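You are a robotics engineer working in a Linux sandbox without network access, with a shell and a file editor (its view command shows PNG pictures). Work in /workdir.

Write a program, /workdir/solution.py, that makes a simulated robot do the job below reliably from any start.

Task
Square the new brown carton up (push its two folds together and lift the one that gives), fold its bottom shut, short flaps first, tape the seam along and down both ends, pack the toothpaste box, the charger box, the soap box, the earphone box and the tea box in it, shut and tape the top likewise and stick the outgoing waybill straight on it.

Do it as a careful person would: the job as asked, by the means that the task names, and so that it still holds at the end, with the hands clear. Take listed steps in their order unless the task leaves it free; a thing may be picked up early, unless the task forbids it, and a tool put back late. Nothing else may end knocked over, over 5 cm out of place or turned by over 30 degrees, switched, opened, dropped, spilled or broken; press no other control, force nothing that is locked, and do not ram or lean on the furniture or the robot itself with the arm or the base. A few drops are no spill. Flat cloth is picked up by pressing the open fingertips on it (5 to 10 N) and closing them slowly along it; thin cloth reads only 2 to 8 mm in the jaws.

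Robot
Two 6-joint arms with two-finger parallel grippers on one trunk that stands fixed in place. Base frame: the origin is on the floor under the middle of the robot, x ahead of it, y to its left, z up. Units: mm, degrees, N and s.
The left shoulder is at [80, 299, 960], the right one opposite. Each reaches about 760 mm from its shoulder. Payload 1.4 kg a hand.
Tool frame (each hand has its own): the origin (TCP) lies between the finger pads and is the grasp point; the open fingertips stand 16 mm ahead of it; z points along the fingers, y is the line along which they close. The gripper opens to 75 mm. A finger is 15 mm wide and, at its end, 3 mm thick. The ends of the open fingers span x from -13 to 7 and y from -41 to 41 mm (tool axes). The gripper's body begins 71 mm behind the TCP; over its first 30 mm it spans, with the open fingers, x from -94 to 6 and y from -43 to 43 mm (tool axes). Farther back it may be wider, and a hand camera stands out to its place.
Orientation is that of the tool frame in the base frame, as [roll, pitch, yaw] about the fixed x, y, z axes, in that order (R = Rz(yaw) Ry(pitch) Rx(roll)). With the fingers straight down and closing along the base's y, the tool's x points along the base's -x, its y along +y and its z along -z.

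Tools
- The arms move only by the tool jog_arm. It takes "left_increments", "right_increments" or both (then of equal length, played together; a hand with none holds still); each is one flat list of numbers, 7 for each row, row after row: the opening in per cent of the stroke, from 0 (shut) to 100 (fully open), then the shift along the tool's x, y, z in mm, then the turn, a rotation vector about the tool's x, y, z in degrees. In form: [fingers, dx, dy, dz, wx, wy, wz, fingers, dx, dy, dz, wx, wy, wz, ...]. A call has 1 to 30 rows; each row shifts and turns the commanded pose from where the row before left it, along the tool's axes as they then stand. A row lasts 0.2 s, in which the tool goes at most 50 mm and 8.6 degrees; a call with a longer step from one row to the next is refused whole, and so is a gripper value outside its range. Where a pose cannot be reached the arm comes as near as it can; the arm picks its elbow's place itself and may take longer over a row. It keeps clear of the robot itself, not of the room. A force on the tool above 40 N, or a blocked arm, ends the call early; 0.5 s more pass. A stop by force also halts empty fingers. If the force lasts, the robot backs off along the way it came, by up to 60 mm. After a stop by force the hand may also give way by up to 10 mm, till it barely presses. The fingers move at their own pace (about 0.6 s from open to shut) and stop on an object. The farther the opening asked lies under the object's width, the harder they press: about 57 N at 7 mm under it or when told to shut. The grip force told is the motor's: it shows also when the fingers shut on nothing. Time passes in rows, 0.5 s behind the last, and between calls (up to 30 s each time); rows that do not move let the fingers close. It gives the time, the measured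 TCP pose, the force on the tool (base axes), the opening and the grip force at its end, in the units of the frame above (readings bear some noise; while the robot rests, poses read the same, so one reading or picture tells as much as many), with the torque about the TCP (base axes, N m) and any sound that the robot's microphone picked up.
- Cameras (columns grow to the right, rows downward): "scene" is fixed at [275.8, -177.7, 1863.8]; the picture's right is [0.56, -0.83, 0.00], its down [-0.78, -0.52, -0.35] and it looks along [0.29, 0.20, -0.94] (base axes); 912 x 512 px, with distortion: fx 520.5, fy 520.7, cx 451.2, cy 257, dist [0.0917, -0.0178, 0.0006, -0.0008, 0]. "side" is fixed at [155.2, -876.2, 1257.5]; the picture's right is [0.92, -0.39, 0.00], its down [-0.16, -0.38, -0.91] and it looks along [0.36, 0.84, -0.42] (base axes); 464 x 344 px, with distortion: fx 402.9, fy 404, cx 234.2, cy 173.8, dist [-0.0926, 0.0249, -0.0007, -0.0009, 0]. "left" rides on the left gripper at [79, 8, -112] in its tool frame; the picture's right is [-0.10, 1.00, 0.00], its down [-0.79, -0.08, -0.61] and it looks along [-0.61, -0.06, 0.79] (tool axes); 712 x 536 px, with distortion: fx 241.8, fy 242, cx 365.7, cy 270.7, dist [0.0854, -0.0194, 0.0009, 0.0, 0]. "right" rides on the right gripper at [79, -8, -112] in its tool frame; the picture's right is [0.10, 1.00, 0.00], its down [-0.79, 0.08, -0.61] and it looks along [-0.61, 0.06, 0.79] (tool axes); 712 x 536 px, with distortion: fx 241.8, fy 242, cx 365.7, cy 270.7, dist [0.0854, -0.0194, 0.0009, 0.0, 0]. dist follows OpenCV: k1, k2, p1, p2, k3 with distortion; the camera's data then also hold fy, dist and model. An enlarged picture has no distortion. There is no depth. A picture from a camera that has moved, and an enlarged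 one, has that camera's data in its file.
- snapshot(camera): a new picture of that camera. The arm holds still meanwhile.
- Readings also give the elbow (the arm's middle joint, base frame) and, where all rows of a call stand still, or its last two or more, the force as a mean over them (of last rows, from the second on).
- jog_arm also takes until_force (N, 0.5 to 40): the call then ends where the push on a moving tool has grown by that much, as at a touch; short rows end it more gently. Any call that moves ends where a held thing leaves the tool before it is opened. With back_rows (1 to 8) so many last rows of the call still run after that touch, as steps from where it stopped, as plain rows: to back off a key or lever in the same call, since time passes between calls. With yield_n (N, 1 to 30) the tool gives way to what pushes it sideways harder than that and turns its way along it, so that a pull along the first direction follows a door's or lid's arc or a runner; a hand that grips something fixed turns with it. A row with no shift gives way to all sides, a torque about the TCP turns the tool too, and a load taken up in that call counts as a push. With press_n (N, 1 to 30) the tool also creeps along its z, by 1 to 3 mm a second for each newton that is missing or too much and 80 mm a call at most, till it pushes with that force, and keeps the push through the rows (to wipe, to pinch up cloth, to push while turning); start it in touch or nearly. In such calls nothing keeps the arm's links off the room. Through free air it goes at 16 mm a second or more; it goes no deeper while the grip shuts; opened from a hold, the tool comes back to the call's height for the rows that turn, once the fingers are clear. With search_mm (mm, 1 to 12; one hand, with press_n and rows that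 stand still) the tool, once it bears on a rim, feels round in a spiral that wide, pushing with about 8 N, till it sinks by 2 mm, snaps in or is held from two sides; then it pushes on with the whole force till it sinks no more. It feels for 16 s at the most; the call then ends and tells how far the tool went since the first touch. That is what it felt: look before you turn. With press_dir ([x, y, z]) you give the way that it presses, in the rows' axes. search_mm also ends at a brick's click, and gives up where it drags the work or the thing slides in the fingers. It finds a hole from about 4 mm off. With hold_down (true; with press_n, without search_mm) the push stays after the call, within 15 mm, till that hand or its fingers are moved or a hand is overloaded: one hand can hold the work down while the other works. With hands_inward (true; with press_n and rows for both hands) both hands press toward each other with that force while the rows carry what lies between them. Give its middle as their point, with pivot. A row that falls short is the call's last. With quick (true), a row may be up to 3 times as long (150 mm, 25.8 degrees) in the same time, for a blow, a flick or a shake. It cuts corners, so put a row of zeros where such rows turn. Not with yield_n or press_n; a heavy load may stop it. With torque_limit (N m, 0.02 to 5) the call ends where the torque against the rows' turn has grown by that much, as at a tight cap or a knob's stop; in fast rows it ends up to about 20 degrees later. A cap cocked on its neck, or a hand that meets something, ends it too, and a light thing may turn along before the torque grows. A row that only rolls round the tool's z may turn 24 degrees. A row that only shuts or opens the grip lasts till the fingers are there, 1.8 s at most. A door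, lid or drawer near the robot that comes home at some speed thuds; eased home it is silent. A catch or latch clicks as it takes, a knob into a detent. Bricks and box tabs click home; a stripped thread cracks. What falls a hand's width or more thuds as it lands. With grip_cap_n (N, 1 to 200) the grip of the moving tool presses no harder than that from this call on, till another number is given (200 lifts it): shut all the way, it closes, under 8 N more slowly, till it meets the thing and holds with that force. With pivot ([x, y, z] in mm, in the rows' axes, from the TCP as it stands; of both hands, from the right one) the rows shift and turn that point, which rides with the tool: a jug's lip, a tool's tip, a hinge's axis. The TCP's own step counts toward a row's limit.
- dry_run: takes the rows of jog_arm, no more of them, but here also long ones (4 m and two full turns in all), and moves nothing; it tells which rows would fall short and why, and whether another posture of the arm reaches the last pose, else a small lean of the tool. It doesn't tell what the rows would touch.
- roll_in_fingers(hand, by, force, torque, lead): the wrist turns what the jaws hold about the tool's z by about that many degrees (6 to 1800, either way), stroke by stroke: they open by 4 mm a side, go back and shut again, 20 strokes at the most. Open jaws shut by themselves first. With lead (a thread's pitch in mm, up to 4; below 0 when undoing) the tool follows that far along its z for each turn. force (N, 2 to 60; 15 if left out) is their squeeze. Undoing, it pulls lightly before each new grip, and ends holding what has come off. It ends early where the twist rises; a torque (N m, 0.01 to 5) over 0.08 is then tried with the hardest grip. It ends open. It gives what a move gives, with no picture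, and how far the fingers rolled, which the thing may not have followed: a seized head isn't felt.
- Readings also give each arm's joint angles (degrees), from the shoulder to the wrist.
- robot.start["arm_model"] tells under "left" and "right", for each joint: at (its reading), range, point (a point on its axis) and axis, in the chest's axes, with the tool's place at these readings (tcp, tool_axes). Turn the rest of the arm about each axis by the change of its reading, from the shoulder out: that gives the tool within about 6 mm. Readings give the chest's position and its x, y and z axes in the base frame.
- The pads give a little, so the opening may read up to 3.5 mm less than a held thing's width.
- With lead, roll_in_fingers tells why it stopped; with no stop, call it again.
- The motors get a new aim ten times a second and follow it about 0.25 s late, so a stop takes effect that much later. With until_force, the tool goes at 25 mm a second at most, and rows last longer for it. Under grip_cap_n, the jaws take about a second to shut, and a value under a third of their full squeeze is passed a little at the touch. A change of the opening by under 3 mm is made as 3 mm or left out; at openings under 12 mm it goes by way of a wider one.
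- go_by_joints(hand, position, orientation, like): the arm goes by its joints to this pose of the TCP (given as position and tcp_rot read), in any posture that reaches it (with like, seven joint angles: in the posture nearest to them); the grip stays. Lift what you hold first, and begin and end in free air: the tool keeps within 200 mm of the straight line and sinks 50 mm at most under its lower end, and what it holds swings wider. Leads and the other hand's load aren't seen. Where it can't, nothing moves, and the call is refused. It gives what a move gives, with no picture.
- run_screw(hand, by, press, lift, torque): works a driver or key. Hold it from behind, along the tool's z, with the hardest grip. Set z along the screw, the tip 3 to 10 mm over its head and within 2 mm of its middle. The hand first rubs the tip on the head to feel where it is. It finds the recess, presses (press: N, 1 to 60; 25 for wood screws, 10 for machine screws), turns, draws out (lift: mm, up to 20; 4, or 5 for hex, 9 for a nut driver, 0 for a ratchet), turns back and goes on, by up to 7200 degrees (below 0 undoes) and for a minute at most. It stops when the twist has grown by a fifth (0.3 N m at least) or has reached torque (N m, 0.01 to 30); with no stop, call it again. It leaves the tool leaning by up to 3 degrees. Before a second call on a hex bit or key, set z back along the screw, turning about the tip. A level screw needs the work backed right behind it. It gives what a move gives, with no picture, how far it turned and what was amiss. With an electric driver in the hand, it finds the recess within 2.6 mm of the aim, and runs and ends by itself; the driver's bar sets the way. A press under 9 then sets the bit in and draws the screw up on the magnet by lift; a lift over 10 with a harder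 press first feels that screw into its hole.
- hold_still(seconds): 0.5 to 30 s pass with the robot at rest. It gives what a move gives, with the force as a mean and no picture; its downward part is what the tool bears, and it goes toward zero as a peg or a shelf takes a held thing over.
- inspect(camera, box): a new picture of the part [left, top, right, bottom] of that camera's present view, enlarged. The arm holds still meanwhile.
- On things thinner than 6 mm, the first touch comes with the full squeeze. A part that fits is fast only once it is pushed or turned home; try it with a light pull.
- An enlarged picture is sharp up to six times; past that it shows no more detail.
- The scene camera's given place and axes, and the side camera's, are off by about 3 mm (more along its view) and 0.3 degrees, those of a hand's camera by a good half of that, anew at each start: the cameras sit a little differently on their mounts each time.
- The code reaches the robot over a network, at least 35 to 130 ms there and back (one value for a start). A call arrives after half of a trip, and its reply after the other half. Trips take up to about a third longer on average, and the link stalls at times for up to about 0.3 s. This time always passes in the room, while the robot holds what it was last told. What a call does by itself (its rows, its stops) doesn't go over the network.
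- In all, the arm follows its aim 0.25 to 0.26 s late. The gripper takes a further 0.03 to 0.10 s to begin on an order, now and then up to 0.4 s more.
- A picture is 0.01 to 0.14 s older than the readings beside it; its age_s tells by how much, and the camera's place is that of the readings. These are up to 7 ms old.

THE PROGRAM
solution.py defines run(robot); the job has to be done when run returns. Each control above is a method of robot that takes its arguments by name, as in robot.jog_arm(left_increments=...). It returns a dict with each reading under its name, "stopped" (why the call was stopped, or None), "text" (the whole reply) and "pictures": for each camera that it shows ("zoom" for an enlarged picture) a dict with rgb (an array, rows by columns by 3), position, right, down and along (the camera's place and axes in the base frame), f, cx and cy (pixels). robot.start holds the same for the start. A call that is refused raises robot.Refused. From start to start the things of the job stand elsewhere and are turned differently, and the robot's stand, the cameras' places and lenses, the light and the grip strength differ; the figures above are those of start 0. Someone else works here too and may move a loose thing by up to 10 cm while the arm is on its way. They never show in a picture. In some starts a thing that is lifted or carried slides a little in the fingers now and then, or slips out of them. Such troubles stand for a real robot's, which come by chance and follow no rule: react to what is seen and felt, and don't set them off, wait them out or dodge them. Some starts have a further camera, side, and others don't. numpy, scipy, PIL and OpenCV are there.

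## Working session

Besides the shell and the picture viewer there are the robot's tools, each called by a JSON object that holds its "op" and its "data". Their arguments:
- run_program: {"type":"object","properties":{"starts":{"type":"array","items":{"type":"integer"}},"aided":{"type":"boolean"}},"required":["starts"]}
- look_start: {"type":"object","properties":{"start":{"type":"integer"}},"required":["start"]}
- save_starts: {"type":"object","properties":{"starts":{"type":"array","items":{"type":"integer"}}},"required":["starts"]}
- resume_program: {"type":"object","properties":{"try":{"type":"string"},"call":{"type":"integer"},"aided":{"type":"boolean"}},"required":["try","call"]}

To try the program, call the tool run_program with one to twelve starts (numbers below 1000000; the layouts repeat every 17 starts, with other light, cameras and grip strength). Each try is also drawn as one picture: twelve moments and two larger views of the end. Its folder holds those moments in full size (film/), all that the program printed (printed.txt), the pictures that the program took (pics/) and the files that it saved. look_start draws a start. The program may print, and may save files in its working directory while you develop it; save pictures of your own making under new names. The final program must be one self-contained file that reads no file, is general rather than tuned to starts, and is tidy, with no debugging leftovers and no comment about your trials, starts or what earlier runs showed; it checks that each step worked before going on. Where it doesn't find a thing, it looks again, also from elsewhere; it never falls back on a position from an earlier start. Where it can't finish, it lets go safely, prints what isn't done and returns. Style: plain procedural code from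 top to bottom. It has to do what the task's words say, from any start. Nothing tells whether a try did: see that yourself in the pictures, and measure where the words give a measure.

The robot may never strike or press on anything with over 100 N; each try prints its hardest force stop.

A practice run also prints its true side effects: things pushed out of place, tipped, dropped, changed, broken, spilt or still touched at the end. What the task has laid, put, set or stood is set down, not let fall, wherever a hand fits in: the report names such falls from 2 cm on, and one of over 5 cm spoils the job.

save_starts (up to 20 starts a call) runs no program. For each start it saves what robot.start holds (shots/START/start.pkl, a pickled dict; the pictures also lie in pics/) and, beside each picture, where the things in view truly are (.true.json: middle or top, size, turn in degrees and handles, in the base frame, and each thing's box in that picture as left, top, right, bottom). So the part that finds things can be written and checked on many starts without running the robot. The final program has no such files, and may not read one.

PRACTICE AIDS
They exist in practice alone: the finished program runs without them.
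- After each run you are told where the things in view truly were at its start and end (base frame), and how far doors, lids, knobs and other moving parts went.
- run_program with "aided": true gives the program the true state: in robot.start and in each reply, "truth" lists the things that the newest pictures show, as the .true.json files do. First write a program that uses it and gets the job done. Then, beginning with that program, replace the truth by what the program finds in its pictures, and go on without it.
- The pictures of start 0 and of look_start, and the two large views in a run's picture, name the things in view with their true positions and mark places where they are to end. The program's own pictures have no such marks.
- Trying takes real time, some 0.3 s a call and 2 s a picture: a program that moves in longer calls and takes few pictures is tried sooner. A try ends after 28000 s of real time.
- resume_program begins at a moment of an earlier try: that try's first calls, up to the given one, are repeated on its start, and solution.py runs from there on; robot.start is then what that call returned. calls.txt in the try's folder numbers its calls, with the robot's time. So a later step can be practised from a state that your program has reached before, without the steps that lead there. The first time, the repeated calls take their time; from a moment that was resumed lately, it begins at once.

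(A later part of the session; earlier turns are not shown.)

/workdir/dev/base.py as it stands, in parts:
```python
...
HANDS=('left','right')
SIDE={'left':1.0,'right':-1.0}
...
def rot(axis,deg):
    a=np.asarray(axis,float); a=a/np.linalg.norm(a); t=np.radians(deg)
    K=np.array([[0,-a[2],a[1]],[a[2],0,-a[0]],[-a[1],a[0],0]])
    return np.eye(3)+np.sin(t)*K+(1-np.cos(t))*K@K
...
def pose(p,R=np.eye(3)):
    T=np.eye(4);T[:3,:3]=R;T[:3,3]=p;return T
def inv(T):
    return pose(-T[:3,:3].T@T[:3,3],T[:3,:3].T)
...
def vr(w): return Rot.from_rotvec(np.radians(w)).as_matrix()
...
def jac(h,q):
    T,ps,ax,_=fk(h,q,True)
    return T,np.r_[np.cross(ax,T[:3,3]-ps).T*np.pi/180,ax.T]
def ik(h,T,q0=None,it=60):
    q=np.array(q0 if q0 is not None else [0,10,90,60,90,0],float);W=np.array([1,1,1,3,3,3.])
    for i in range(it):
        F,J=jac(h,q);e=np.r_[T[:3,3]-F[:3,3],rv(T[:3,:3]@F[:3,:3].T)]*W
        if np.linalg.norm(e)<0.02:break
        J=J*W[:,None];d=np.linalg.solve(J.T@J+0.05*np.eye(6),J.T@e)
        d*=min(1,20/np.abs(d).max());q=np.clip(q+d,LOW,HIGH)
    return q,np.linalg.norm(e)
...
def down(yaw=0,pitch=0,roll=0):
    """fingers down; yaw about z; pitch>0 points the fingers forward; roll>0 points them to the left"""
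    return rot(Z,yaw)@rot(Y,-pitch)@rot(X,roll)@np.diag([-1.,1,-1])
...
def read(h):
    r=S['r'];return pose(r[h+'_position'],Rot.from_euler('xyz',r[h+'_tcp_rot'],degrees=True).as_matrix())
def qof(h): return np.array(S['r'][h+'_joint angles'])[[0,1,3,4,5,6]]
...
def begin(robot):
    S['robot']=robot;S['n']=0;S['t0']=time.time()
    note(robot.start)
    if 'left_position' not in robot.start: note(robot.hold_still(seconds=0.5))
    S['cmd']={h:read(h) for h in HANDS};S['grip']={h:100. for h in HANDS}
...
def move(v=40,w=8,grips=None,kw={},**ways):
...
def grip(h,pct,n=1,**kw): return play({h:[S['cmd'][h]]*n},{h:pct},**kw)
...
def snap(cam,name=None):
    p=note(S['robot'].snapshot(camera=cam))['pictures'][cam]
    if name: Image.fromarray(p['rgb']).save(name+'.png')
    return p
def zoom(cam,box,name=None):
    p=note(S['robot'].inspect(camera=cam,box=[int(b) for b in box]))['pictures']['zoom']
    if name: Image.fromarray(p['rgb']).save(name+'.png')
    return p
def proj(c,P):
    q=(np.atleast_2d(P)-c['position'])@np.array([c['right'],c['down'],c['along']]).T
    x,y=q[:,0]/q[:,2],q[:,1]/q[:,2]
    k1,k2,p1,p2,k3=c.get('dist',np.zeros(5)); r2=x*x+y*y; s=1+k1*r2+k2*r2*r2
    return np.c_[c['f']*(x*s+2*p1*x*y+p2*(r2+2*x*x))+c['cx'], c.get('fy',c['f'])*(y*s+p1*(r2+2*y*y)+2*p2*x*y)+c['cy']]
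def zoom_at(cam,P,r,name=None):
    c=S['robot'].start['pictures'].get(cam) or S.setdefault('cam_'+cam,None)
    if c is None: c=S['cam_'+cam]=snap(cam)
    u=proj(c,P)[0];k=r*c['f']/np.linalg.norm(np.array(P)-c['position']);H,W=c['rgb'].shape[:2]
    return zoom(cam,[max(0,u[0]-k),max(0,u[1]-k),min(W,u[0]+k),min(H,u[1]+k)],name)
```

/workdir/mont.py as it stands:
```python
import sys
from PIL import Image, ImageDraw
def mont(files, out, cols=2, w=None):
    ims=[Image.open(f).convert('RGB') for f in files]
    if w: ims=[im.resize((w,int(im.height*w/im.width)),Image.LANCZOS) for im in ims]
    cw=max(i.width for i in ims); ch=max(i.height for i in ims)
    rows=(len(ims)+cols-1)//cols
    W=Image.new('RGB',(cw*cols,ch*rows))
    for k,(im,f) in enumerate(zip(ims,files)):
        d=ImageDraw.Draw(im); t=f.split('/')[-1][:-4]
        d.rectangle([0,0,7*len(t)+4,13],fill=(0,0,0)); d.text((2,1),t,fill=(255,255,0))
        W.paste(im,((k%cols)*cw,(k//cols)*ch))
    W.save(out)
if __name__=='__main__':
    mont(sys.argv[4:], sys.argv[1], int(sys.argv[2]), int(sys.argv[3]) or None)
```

{"op": "run_program", "data": {"starts": [16], "aided": true}}

```text
start 16: the program ran to its end; ended at 79 s after 92 calls; force stops 0; side effects: none; picture: runs/005_start16/film.png
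truly, at the start (base frame, mm): new brown carton middle [500.0, 110.0, 752.0], turned -90.0 degrees; toothpaste box middle [378.0, 442.0, 767.0], turned -103.0 degrees; new brown carton inside top [455.0, 110.0, 828.0], turned -90.0 degrees; charger box middle [420.0, 312.0, 767.0], turned 28.0 degrees; soap box middle [568.0, 400.0, 765.0], turned 120.0 degrees; earphone box middle [683.0, 219.0, 764.0], turned 124.0 degrees; tea box middle [666.0, 398.0, 770.0], turned -55.0 degrees; outgoing waybill middle [490.0, -405.0, 825.0], turned -90.0 degrees; new brown carton back bottom flap middle [411.0, -40.0, 761.0], turned to 0.0 degrees (shut 90.0, open 0.0); new brown carton left bottom flap middle [415.0, 145.0, 758.0], turned to 0.0 degrees (shut 90.0, open 0.0); new brown carton right bottom flap middle [415.0, -75.0, 754.0], turned to -0.0 degrees (shut 90.0, open 0.0); new brown carton front bottom flap middle [411.0, 110.0, 752.0], turned to 0.0 degrees (shut 90.0, open 0.0); new brown carton left wall middle [500.0, 145.0, 758.0], turned to 2.0 degrees (shut 90.0, open 0.0); new brown carton back wall middle [500.0, -40.0, 761.0], turned to 178.0 degrees (shut 90.0, open 0.0); new brown carton right wall middle [500.0, -75.0, 754.0], turned to 2.0 degrees (shut 90.0, open 0.0); door lever middle [189.0, 572.0, 1021.0], turned to -0.0 degrees (shut 0.0, open 40.0)
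truly, at the end (base frame, mm): new brown carton middle [500.0, 110.0, 752.0], turned -90.0 degrees; toothpaste box middle [378.0, 442.0, 767.0], turned -103.0 degrees; new brown carton inside top [455.0, 110.0, 828.0], turned -90.0 degrees; charger box middle [420.0, 312.0, 767.0], turned 28.0 degrees; soap box middle [568.0, 400.0, 765.0], turned 120.0 degrees; earphone box middle [683.0, 219.0, 764.0], turned 124.0 degrees; tea box middle [666.0, 398.0, 770.0], turned -55.0 degrees; outgoing waybill middle [490.0, -405.0, 825.0], turned -90.0 degrees; door lever middle [189.0, 572.0, 1021.0], turned to -0.0 degrees (shut 0.0, open 40.0); new brown carton left bottom flap middle [415.0, 145.0, 758.0], turned to 0.0 degrees (shut 90.0, open 0.0); new brown carton front bottom flap middle [411.0, 110.0, 752.0], turned to 0.0 degrees (shut 90.0, open 0.0); new brown carton right bottom flap middle [415.0, -75.0, 754.0], turned to -0.0 degrees (shut 90.0, open 0.0); door middle [-100.0, 572.0, 999.0], turned to 0.0 degrees (shut 0.0, open 100.0); label feeder middle [526.0, -405.0, 787.0], turned -90.0 degrees; new brown carton back bottom flap middle [411.0, -40.0, 761.0], turned to 0.0 degrees (shut 90.0, open 0.0); new brown carton left wall middle [500.0, 145.0, 758.0], turned to 2.0 degrees (shut 90.0, open 0.0)
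truly, parts that move: new brown carton back bottom flap turns from 90 (shut) to 0 (open) degrees: 0 at the start, 0 to 0 on the way, 0 at the end; new brown carton left bottom flap turns from 90 (shut) to 0 (open) degrees: 0 at the start, 0 to 0 on the way, 0 at the end; new brown carton right bottom flap turns from 90 (shut) to 0 (open) degrees: -0 at the start, -0 to -0 on the way, -0 at the end; new brown carton front bottom flap turns from 90 (shut) to 0 (open) degrees: 0 at the start, 0 to 0 on the way, 0 at the end; new brown carton left wall turns from 90 (shut) to 0 (open) degrees: 2 at the start, 2 to 2 on the way, 2 at the end; new brown carton back wall turns from 90 (shut) to 0 (open) degrees: 178 at the start, 178 to 178 on the way, 178 at the end; new brown carton right wall turns from 90 (shut) to 0 (open) degrees: 2 at the start, 2 to 2 on the way, 2 at the end; door lever turns from 0 (shut) to 40 (open) degrees: -0 at the start, -0 to -0 on the way, -0 at the end
73.87675428390503
```

```bash
cd /workdir; R=$(ls -d runs/*|tail -1); python3 mont.py view/a.png 3 600 $R/left0[0-2].png $R/right0[0-5].png
```

```text
(no output)
```

View /workdir/view/a.png

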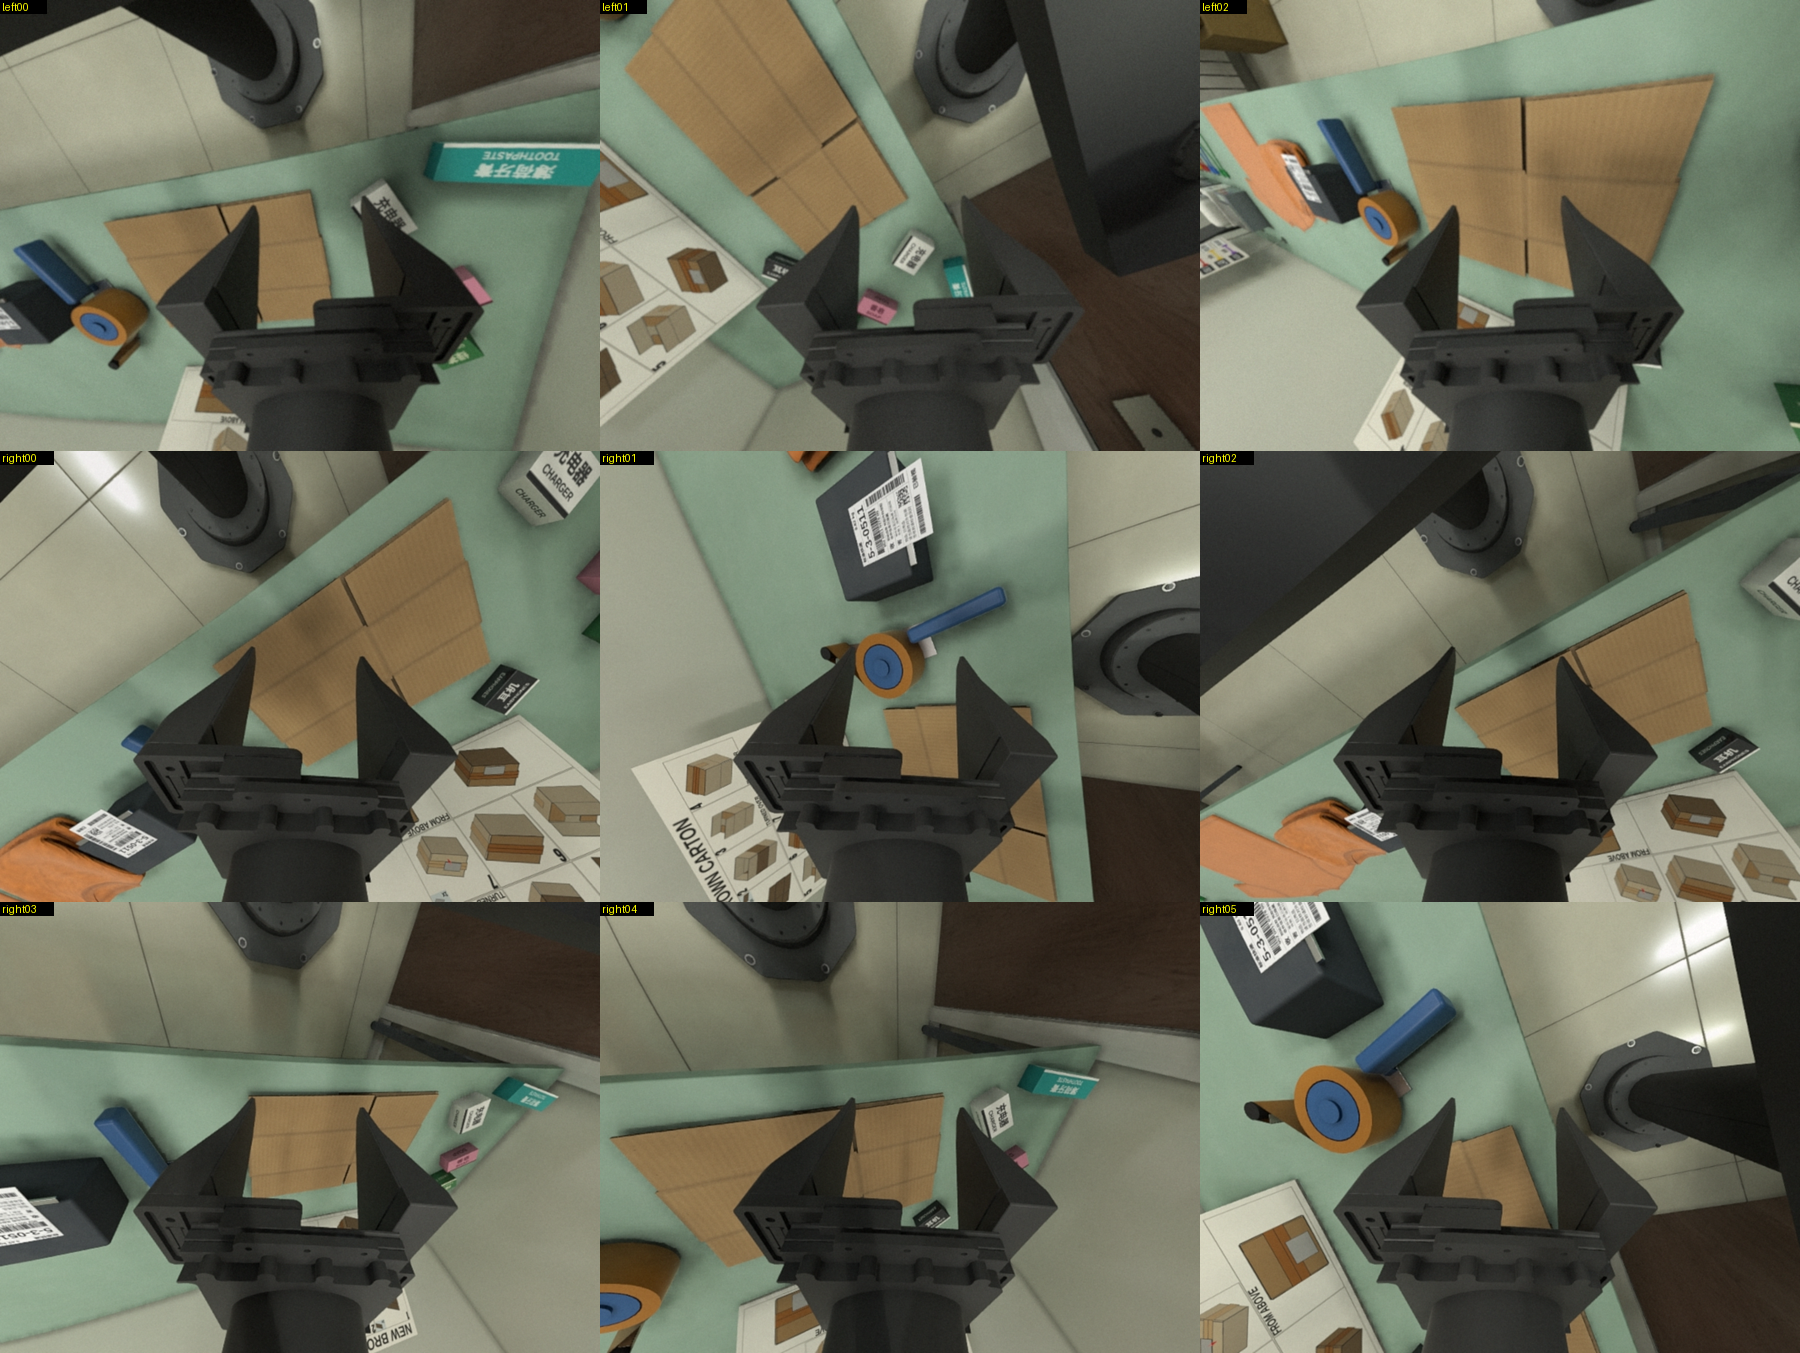

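```bash
cd /workdir; cat > an2.py <<'EOF'
import sys; sys.path.insert(0,'dev')
from base import *
from scipy.optimize import least_squares
D=pickle.load(open(sys.argv[1],'rb'))
def corners(t):
    R=rot(Z,t['yaw']);s=np.array(t['size'])/2
    return np.array([t['centre']+R@(s*[i,j,k]) for i in(-1,1) for j in(-1,1) for k in(-1,1)])
def cam_with(c,M):
    d=dict(c);d['position']=M[:3,:3]@c['position']+M[:3,3]
    for k in('right','down','along'):d[k]=M[:3,:3]@c[k]
    return d
def tool(v):
    r,h=v['r'],v['h'];return pose(r[h+'_position'],Rot.from_euler('xyz',r[h+'_tcp_rot'],degrees=True).as_matrix())
for v in D['views']:
    T=tool(v);c=v['pic'];h=v['h']
    obs=[(corners(t),np.array(t['box'],float)) for n,t in v['truth'].items() if 'box' in t and 'size' in t and (n.endswith('box') or n in('outgoing waybill','label feeder'))]
    if len(obs)<4: continue
    def res(x):
        M=T@pose(x[:3],vr(x[3:]))@inv(T);cc=cam_with(c,M);o=[]
        for P,b in obs:
            p=proj(cc,P);e=np.r_[p.min(0),p.max(0)]-b
            e[(b<=1)|(b>=[711,535,711,535])]=0
            o.append(e)
        return np.r_[np.concatenate(o),x[:3]/20]
    s=least_squares(res,np.zeros(6),loss='soft_l1');s=least_squares(res,s.x,loss='cauchy',f_scale=0.7)
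    q=np.array(v['r'][h+'_joint angles'])[[0,1,3,4,5,6]]
    _,J=jac(h,q);dq=np.linalg.solve(J,np.r_[T[:3,:3]@s.x[:3],T[:3,:3]@s.x[3:]])
    print(h[0],len(obs),'tool',s.x,'med %.2f'%np.median(np.abs(s.fun[:-3])),'q',q.round(),'dq',dq,'cmd-q',v['qcmd']-q)
EOF
python3 an2.py runs/005_start16/data.pkl
```

```text
(no output)
```

```bash
cd /workdir; python3 - <<'EOF'
import pickle
D=pickle.load(open('runs/005_start16/data.pkl','rb'))
for v in D['views'][:3]+D['views'][25:27]:
    print([(n[-14:],t.get('box')) for n,t in v['truth'].items()])
EOF
ls runs/005_start16/pics | head; cat runs/005_start16/pics/004*.json
```

```text
[('w brown carton', None), ('toothpaste box', None), (' carton inside', None), ('charger box', None), ('soap box', None), ('earphone box', None), ('tea box', None), ('tgoing waybill', None), ('ft bottom flap', None), ('nt bottom flap', None), ('rton left wall', None), (' left top flap', None), ('front top flap', None), ('ck bottom flap', None), ('rton back wall', None), ('ht bottom flap', None)]
[('toothpaste box', None), (' carton inside', None), ('charger box', None), ('soap box', None), ('earphone box', None), ('tea box', None), ('tgoing waybill', None), ('ft bottom flap', None), ('nt bottom flap', None), ('rton left wall', None), ('ck bottom flap', None), (' left top flap', None), ('ht bottom flap', None), ('front top flap', None), ('rton back wall', None), ('ton right wall', None)]
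[('w brown carton', None), ('toothpaste box', None), (' carton inside', None), ('charger box', None), ('soap box', None), ('earphone box', None), ('tea box', None), ('tgoing waybill', None), ('ft bottom flap', None), ('nt bottom flap', None), ('rton left wall', None), (' left top flap', None), ('front top flap', None), ('ck bottom flap', None), ('rton back wall', None), ('ht bottom flap', None)]
[('w brown carton', None), ('toothpaste box', None), (' carton inside', None), ('charger box', None), ('soap box', None), ('earphone box', None), ('tea box', None), ('tgoing waybill', None), ('ht bottom flap', None), ('ck bottom flap', None), ('ton right wall', None), ('rton back wall', None), ('door lever', None), ('nt bottom flap', None), ('blue tape gun', None), ('ft bottom flap', None)]
[('w brown carton', None), ('toothpaste box', None), (' carton inside', None), ('charger box', None), ('soap box', None), ('earphone box', None), ('tea box', None), ('tgoing waybill', None), ('nt bottom flap', None), ('ft bottom flap', None), ('ck bottom flap', None), ('rton left wall', None), ('ht bottom flap', None), ('rton back wall', None), ('door lever', None), ('ton right wall', None)]
000_left.json
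000_left.png
000_right.json
000_right.png
000_scene.json
000_scene.png
000_side.json
000_side.png
002_scene.json
002_scene.png
{"position": [312.1, 269.7, 1052.1], "right": [0.1722, 0.9738, -0.1488], "down": [0.9217, -0.106, 0.3731], "along": [0.3475, -0.2014, -0.9158], "f": 241.8, "cx": 365.7, "cy": 270.7, "fy": 242.0, "dist": [0.0854, -0.0194, 0.0009, 0.0, 0], "model": "radial", "age_s": 0.022}
```

```bash
cd /workdir; cat > solution.py <<'EOF'
import sys; sys.path.insert(0,'/workdir/dev')
from base import *
def run(robot):
    begin(robot)
    park={h:pose([200,SIDE[h]*300,1010],down(0,0)) for h in HANDS}
    move(**park)
    D={}
    D['scene']=snap('scene','scene');D['side']=snap('side','side');print(D['side']['position'],D['scene']['position'])
    D['carton']=zoom_at('scene',[500,35,760],170,'carton')
    D['cartonl']=zoom_at('scene',[430,170,760],70,'cartonl')
    D['cartonr']=zoom_at('scene',[430,-100,760],70,'cartonr')
    D['gun']=zoom_at('scene',[540,-256,780],170,'gun')
    D['gunh']=zoom_at('scene',[640,-256,780],80,'gunh')
    D['feeder']=zoom_at('scene',[510,-405,820],90,'feeder')
    D['cs']=zoom_at('side',[450,-100,760],70,'cs')
    # gun head from the hand camera
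    for i,(p,R) in enumerate([([600,-256,870],down(0,30)),([640,-240,860],down(0,35)),([600,-300,850],down(45,40)),([600,-190,850],down(-40,45)),([400,-150,790],down(0,0)),([360,200,790],down(0,10))]):
        h='right' if i<5 else 'left'
        T=pose(p,R);q,e=ik(h,T,qof(h));print(q,e)
        U=T.copy();U[2,3]=900
        move(**{h:[U,T]});D['h%d'%i]=snap(h,'h%d'%i)
        if i<4: D['hz%d'%i]=zoom(h,[216,20,516,245],'hz%d'%i)
        move(**{h:U})
    move(left=park['left'])
    for i,(yaw,g) in enumerate([(0,100),(-90,100),(-90,0),(90,0)]):
        T=pose([330,-420,930],down(yaw,0));move(right=T,grips={'right':g});grip('right',g)
        D['g%d'%i]=zoom_at('side',[330,-420,990],130,'g%d'%i);D['gT%d'%i]=read('right')
    pickle.dump(D,open('data.pkl','wb'))
EOF
```

```text
(no output)
```

{"op": "run_program", "data": {"starts": [16]}}

```text
start 16: the program ran to its end; ended at 46 s after 45 calls; force stops 0; side effects: none; picture: runs/006_start16/film.png
truly, at the start (base frame, mm): new brown carton middle [500.0, 110.0, 752.0], turned -90.0 degrees; toothpaste box middle [378.0, 442.0, 767.0], turned -103.0 degrees; new brown carton inside top [455.0, 110.0, 828.0], turned -90.0 degrees; charger box middle [420.0, 312.0, 767.0], turned 28.0 degrees; soap box middle [568.0, 400.0, 765.0], turned 120.0 degrees; earphone box middle [683.0, 219.0, 764.0], turned 124.0 degrees; tea box middle [666.0, 398.0, 770.0], turned -55.0 degrees; outgoing waybill middle [490.0, -405.0, 825.0], turned -90.0 degrees; new brown carton back bottom flap middle [411.0, -40.0, 761.0], turned to 0.0 degrees (shut 90.0, open 0.0); new brown carton left bottom flap middle [415.0, 145.0, 758.0], turned to 0.0 degrees (shut 90.0, open 0.0); new brown carton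 right bottom flap middle [415.0, -75.0, 754.0], turned to -0.0 degrees (shut 90.0, open 0.0); new brown carton front bottom flap middle [411.0, 110.0, 752.0], turned to 0.0 degrees (shut 90.0, open 0.0); new brown carton left wall middle [500.0, 145.0, 758.0], turned to 2.0 degrees (shut 90.0, open 0.0); new brown carton back wall middle [500.0, -40.0, 761.0], turned to 178.0 degrees (shut 90.0, open 0.0); new brown carton right wall middle [500.0, -75.0, 754.0], turned to 2.0 degrees (shut 90.0, open 0.0); door lever middle [189.0, 572.0, 1021.0], turned to -0.0 degrees (shut 0.0, open 40.0)
truly, at the end (base frame, mm): new brown carton middle [500.0, 110.0, 752.0], turned -90.0 degrees; toothpaste box middle [378.0, 442.0, 767.0], turned -103.0 degrees; new brown carton inside top [455.0, 110.0, 828.0], turned -90.0 degrees; charger box middle [420.0, 312.0, 767.0], turned 28.0 degrees; soap box middle [568.0, 400.0, 765.0], turned 120.0 degrees; earphone box middle [683.0, 219.0, 764.0], turned 124.0 degrees; tea box middle [666.0, 398.0, 770.0], turned -55.0 degrees; outgoing waybill middle [490.0, -405.0, 825.0], turned -90.0 degrees; label feeder middle [526.0, -405.0, 787.0], turned -90.0 degrees; door lever middle [189.0, 572.0, 1021.0], turned to -0.0 degrees (shut 0.0, open 40.0); blue tape gun middle [534.0, -256.0, 779.0], turned 10.0 degrees; folded orange t-shirt middle [548.0, -633.0, 781.0], turned -89.0 degrees; folded orange t-shirt middle [541.0, -628.0, 760.0], turned -91.0 degrees; new brown carton left bottom flap middle [415.0, 145.0, 758.0], turned to 0.0 degrees (shut 90.0, open 0.0); new brown carton front bottom flap middle [411.0, 110.0, 752.0], turned to 0.0 degrees (shut 90.0, open 0.0); new brown carton right bottom flap middle [415.0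, -75.0, 754.0], turned to -0.0 degrees (shut 90.0, open 0.0)
truly, parts that move: new brown carton back bottom flap turns from 90 (shut) to 0 (open) degrees: 0 at the start, 0 to 0 on the way, 0 at the end; new brown carton left bottom flap turns from 90 (shut) to 0 (open) degrees: 0 at the start, 0 to 0 on the way, 0 at the end; new brown carton right bottom flap turns from 90 (shut) to 0 (open) degrees: -0 at the start, -0 to -0 on the way, -0 at the end; new brown carton front bottom flap turns from 90 (shut) to 0 (open) degrees: 0 at the start, 0 to 0 on the way, 0 at the end; new brown carton left wall turns from 90 (shut) to 0 (open) degrees: 2 at the start, 2 to 2 on the way, 2 at the end; new brown carton back wall turns from 90 (shut) to 0 (open) degrees: 178 at the start, 178 to 178 on the way, 178 at the end; new brown carton right wall turns from 90 (shut) to 0 (open) degrees: 2 at the start, 2 to 2 on the way, 2 at the end; door lever turns from 0 (shut) to 40 (open) degrees: -0 at the start, -0 to -0 on the way, -0 at the end
[ -80.3 -696.5 1170.1] [ 295.   243.4 1838.7]
[ 5.1 46.4 66.9 36.8 92.5  4.4] 0.014319040176106418
[ 6.6 53.4 58.3 33.4 93.8  5.4] 0.014426282504326642
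[ -6.1  47.2  72.3  32.7  60.  -43.5] 0.008313464183417434
[ 19.3  50.6  67.7  34.7 127.4  49.9] 0.0022872169084594903
[21.3 41.4 92.7 45.8 90.  21.3] 0.0011987469996313869
[ 17.6  24.2 120.9  25.4  93.   17.4] 0.013494912307843209
```

```bash
cd /workdir; R=$(ls -d runs/*|tail -1); python3 mont.py view/a.png 2 0 $R/carton.png $R/cartonl.png $R/gun.png $R/gunh.png;  python3 mont.py view/b.png 3 600 $R/hz?.png $R/h4.png $R/h5.png $R/g0.png $R/g1.png $R/g2.png
```

```text
(no output)
```

View /workdir/view/a.png

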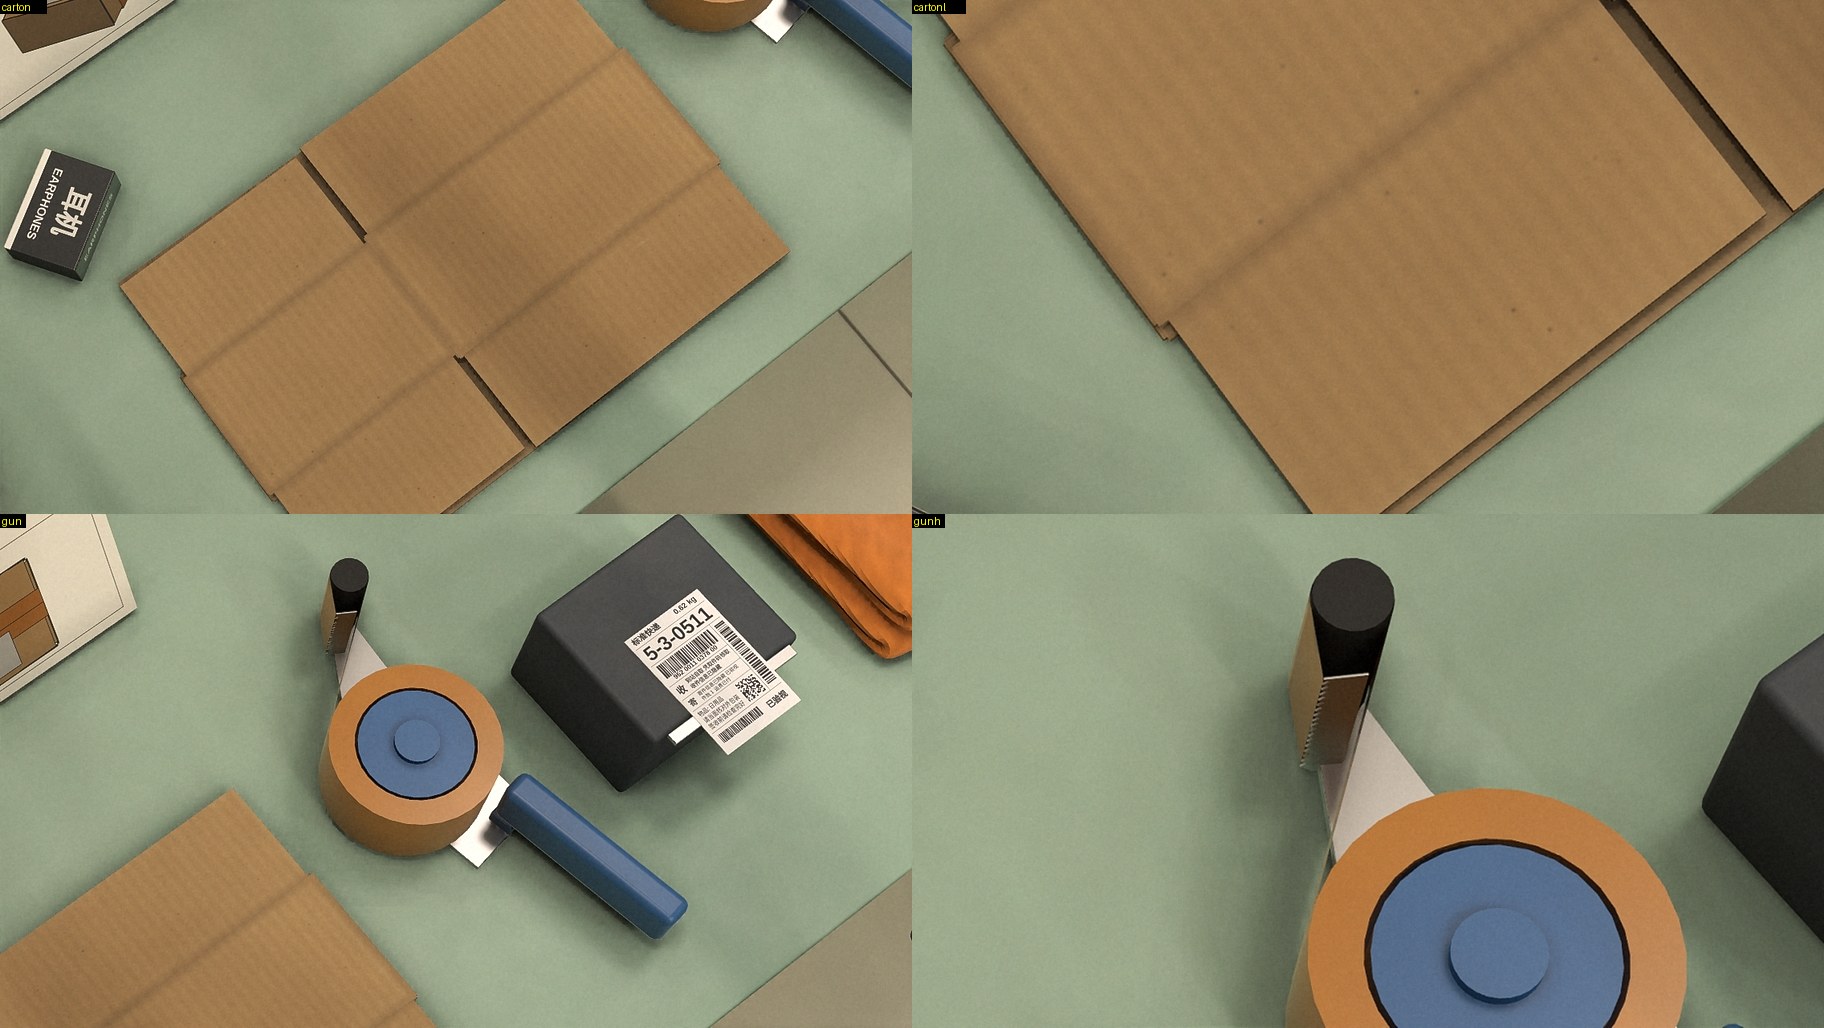

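View /workdir/view/b.png

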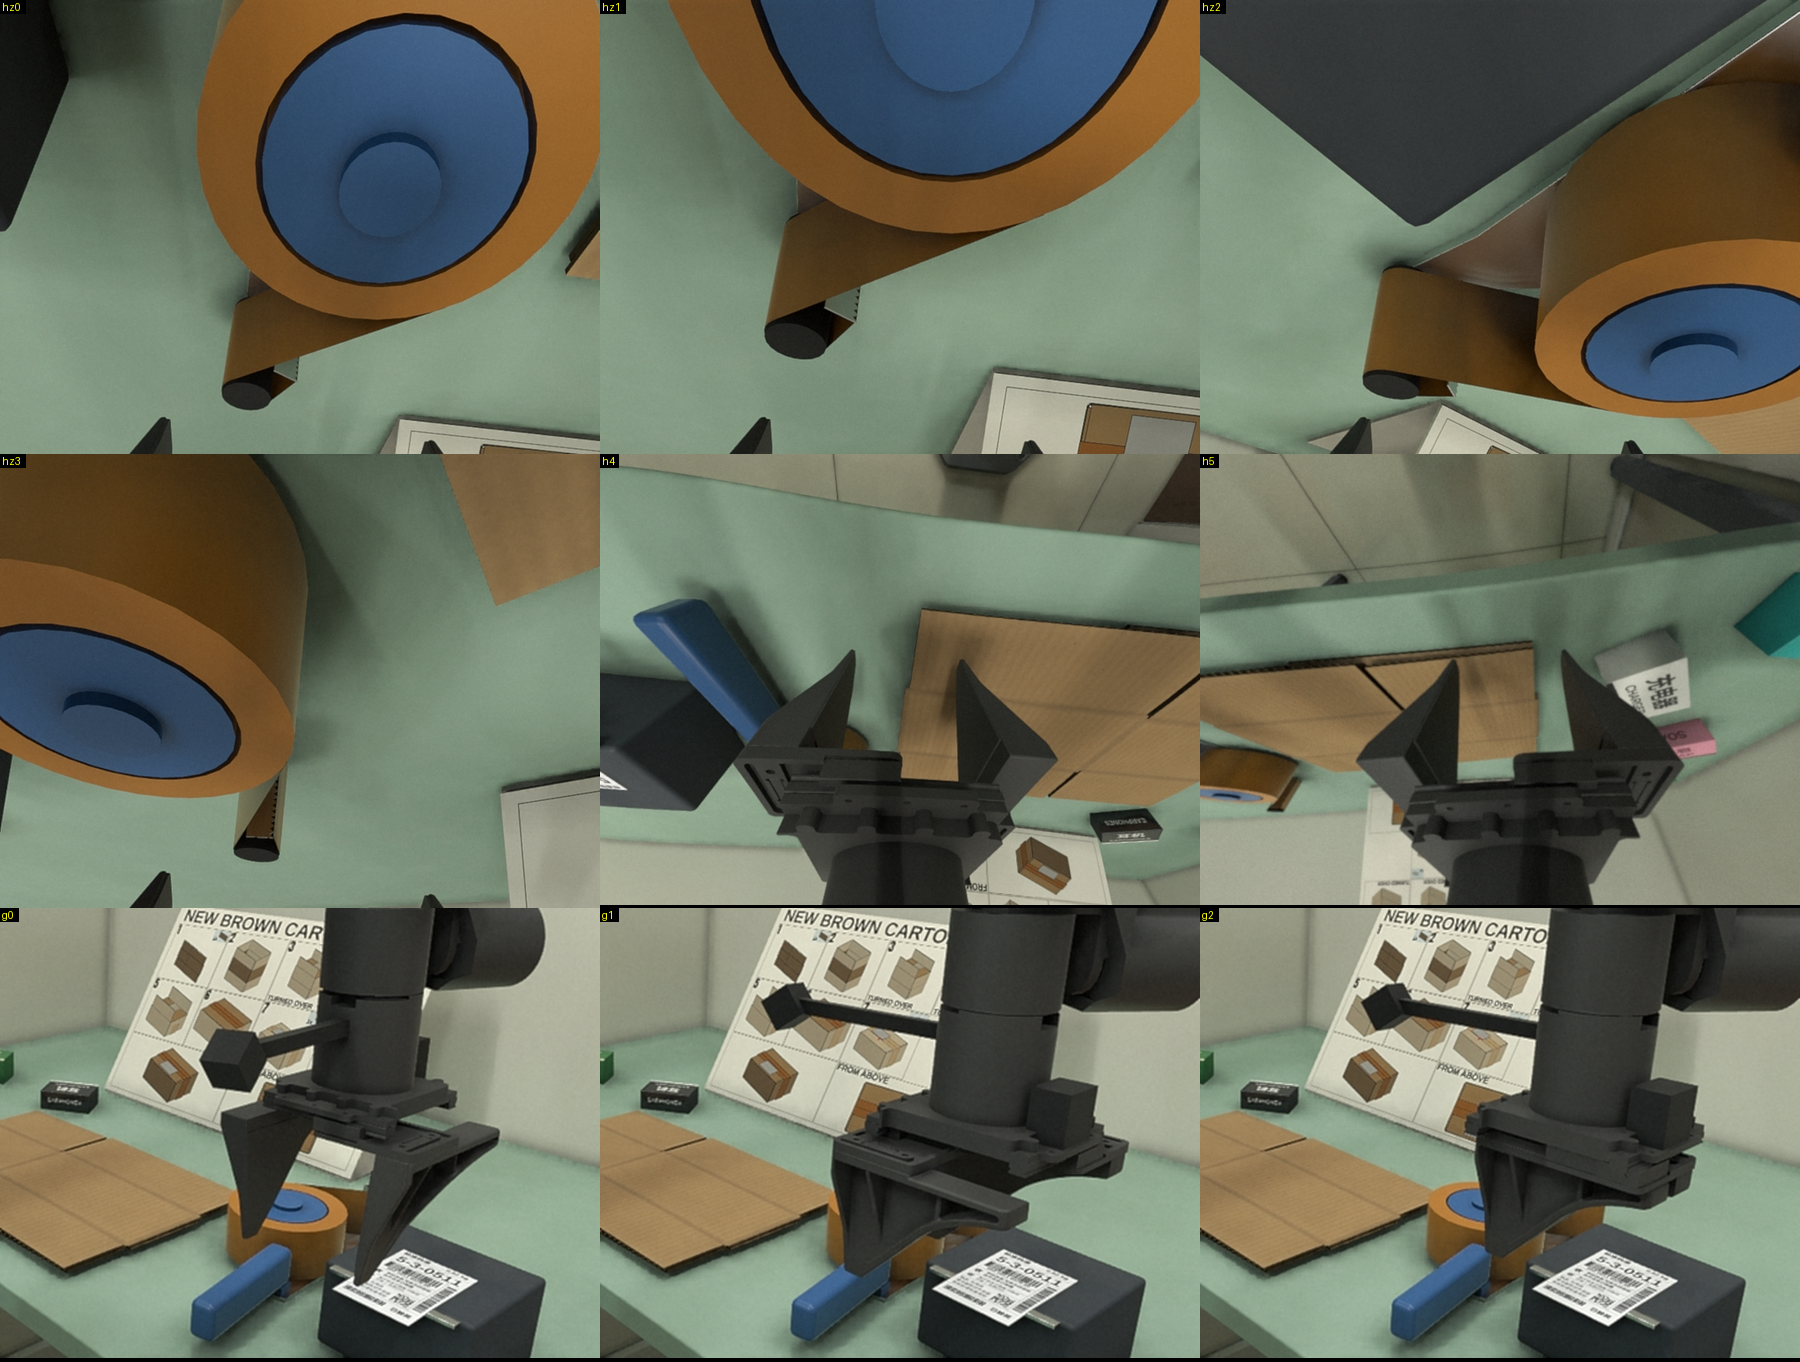

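```bash
cd /workdir; cat > an3.py <<'EOF'
import sys; sys.path.insert(0,'dev')
from base import *
import cv2
D=pickle.load(open('runs/006_start16/data.pkl','rb'))
def back(c,u,z):
    d=c['along']+c['right']*(u[0]-c['cx'])/c['f']+c['down']*(u[1]-c['cy'])/c['f']
    return c['position']+d*(z-c['position'][2])/d[2]
def ortho(c,ctr,yaw,hw,hh,z,s):
    a,b=np.meshgrid(np.arange(-hw,hw,1/s),np.arange(hh,-hh,-1/s))
    P=np.stack([a,b,0*a],-1).reshape(-1,3)@rot(Z,yaw).T+[ctr[0],ctr[1],z]
    u=proj(c,P).reshape(*a.shape,2).astype('f4')
    im=cv2.remap(c['rgb'],u[...,0],u[...,1],cv2.INTER_CUBIC)
    for x in range(-hw//10*10,hw,10):
        X_=int((x+hw)*s);cv2.line(im,(X_,0),(X_,im.shape[0] if x%50==0 else 8),(255,255,0),1)
        if x%50==0:cv2.putText(im,str(x),(X_+2,22),0,0.45,(255,0,0))
    for y in range(-hh//10*10,hh,10):
        Y_=int((hh-y)*s);cv2.line(im,(0,Y_),(im.shape[1] if y%50==0 else 8,Y_),(255,255,0),1)
        if y%50==0:cv2.putText(im,str(y),(10,Y_-2),0,0.45,(255,0,0))
    return im
if __name__=='__main__':
    c=D['carton']
    for n,u,z in [('LT top',(120,286),757),('wall LT',(181,377),757),('wall LB',(270,497),757),('slot T long',(301,149),762),('slot B long',(536,446),762),('slot B short',(525,445),761),('slot T in',(365,236),762),('slot B in',(464,356),762),('RB',(789,251),762),('wall RB',(720,164),762),('wall RT',(623,48),762)]:
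        print(n,back(c,u,z))
    c=D['gunh']
    for z in (800,802,804,806): print(z,'roller top',back(c,(440,81),z),'roll',back(c,(586,445),z))
    print('blade top',[back(c,(413,166),z) for z in (802,804)],'bottom',back(c,(391,252),752))
    Image.fromarray(ortho(D['gun'],(540,-256),10,170,80,803,5)).save('view/a.png')
EOF
python3 an3.py
```

```text
LT top [621.7 222.4 757. ]
wall LT [547.7 226.1 757. ]
wall LB [449.7 226.5 757. ]
slot T long [623.9  71.6 762. ]
slot B long [371.5  71.9 762. ]
slot B short [376.3  76.9 761. ]
slot T in [549.5  74.2 762. ]
slot B in [445.9  72.2 762. ]
RB [ 371.  -141.5  762. ]
wall RB [ 444.8 -144.4  762. ]
wall RT [ 548.5 -145.6  762. ]
800 roller top [ 682.  -279.5  800. ] roll [ 566.8 -238.2  800. ]
802 roller top [ 681.2 -278.4  802. ] roll [ 566.3 -237.2  802. ]
804 roller top [ 680.5 -277.4  804. ] roll [ 565.8 -236.3  804. ]
806 roller top [ 679.8 -276.4  806. ] roll [ 565.3 -235.4  806. ]
blade top [array([ 664.7, -254.5,  802. ]), array([ 664. , -253.6,  804. ])] bottom [ 664.2 -254.7  752. ]
```

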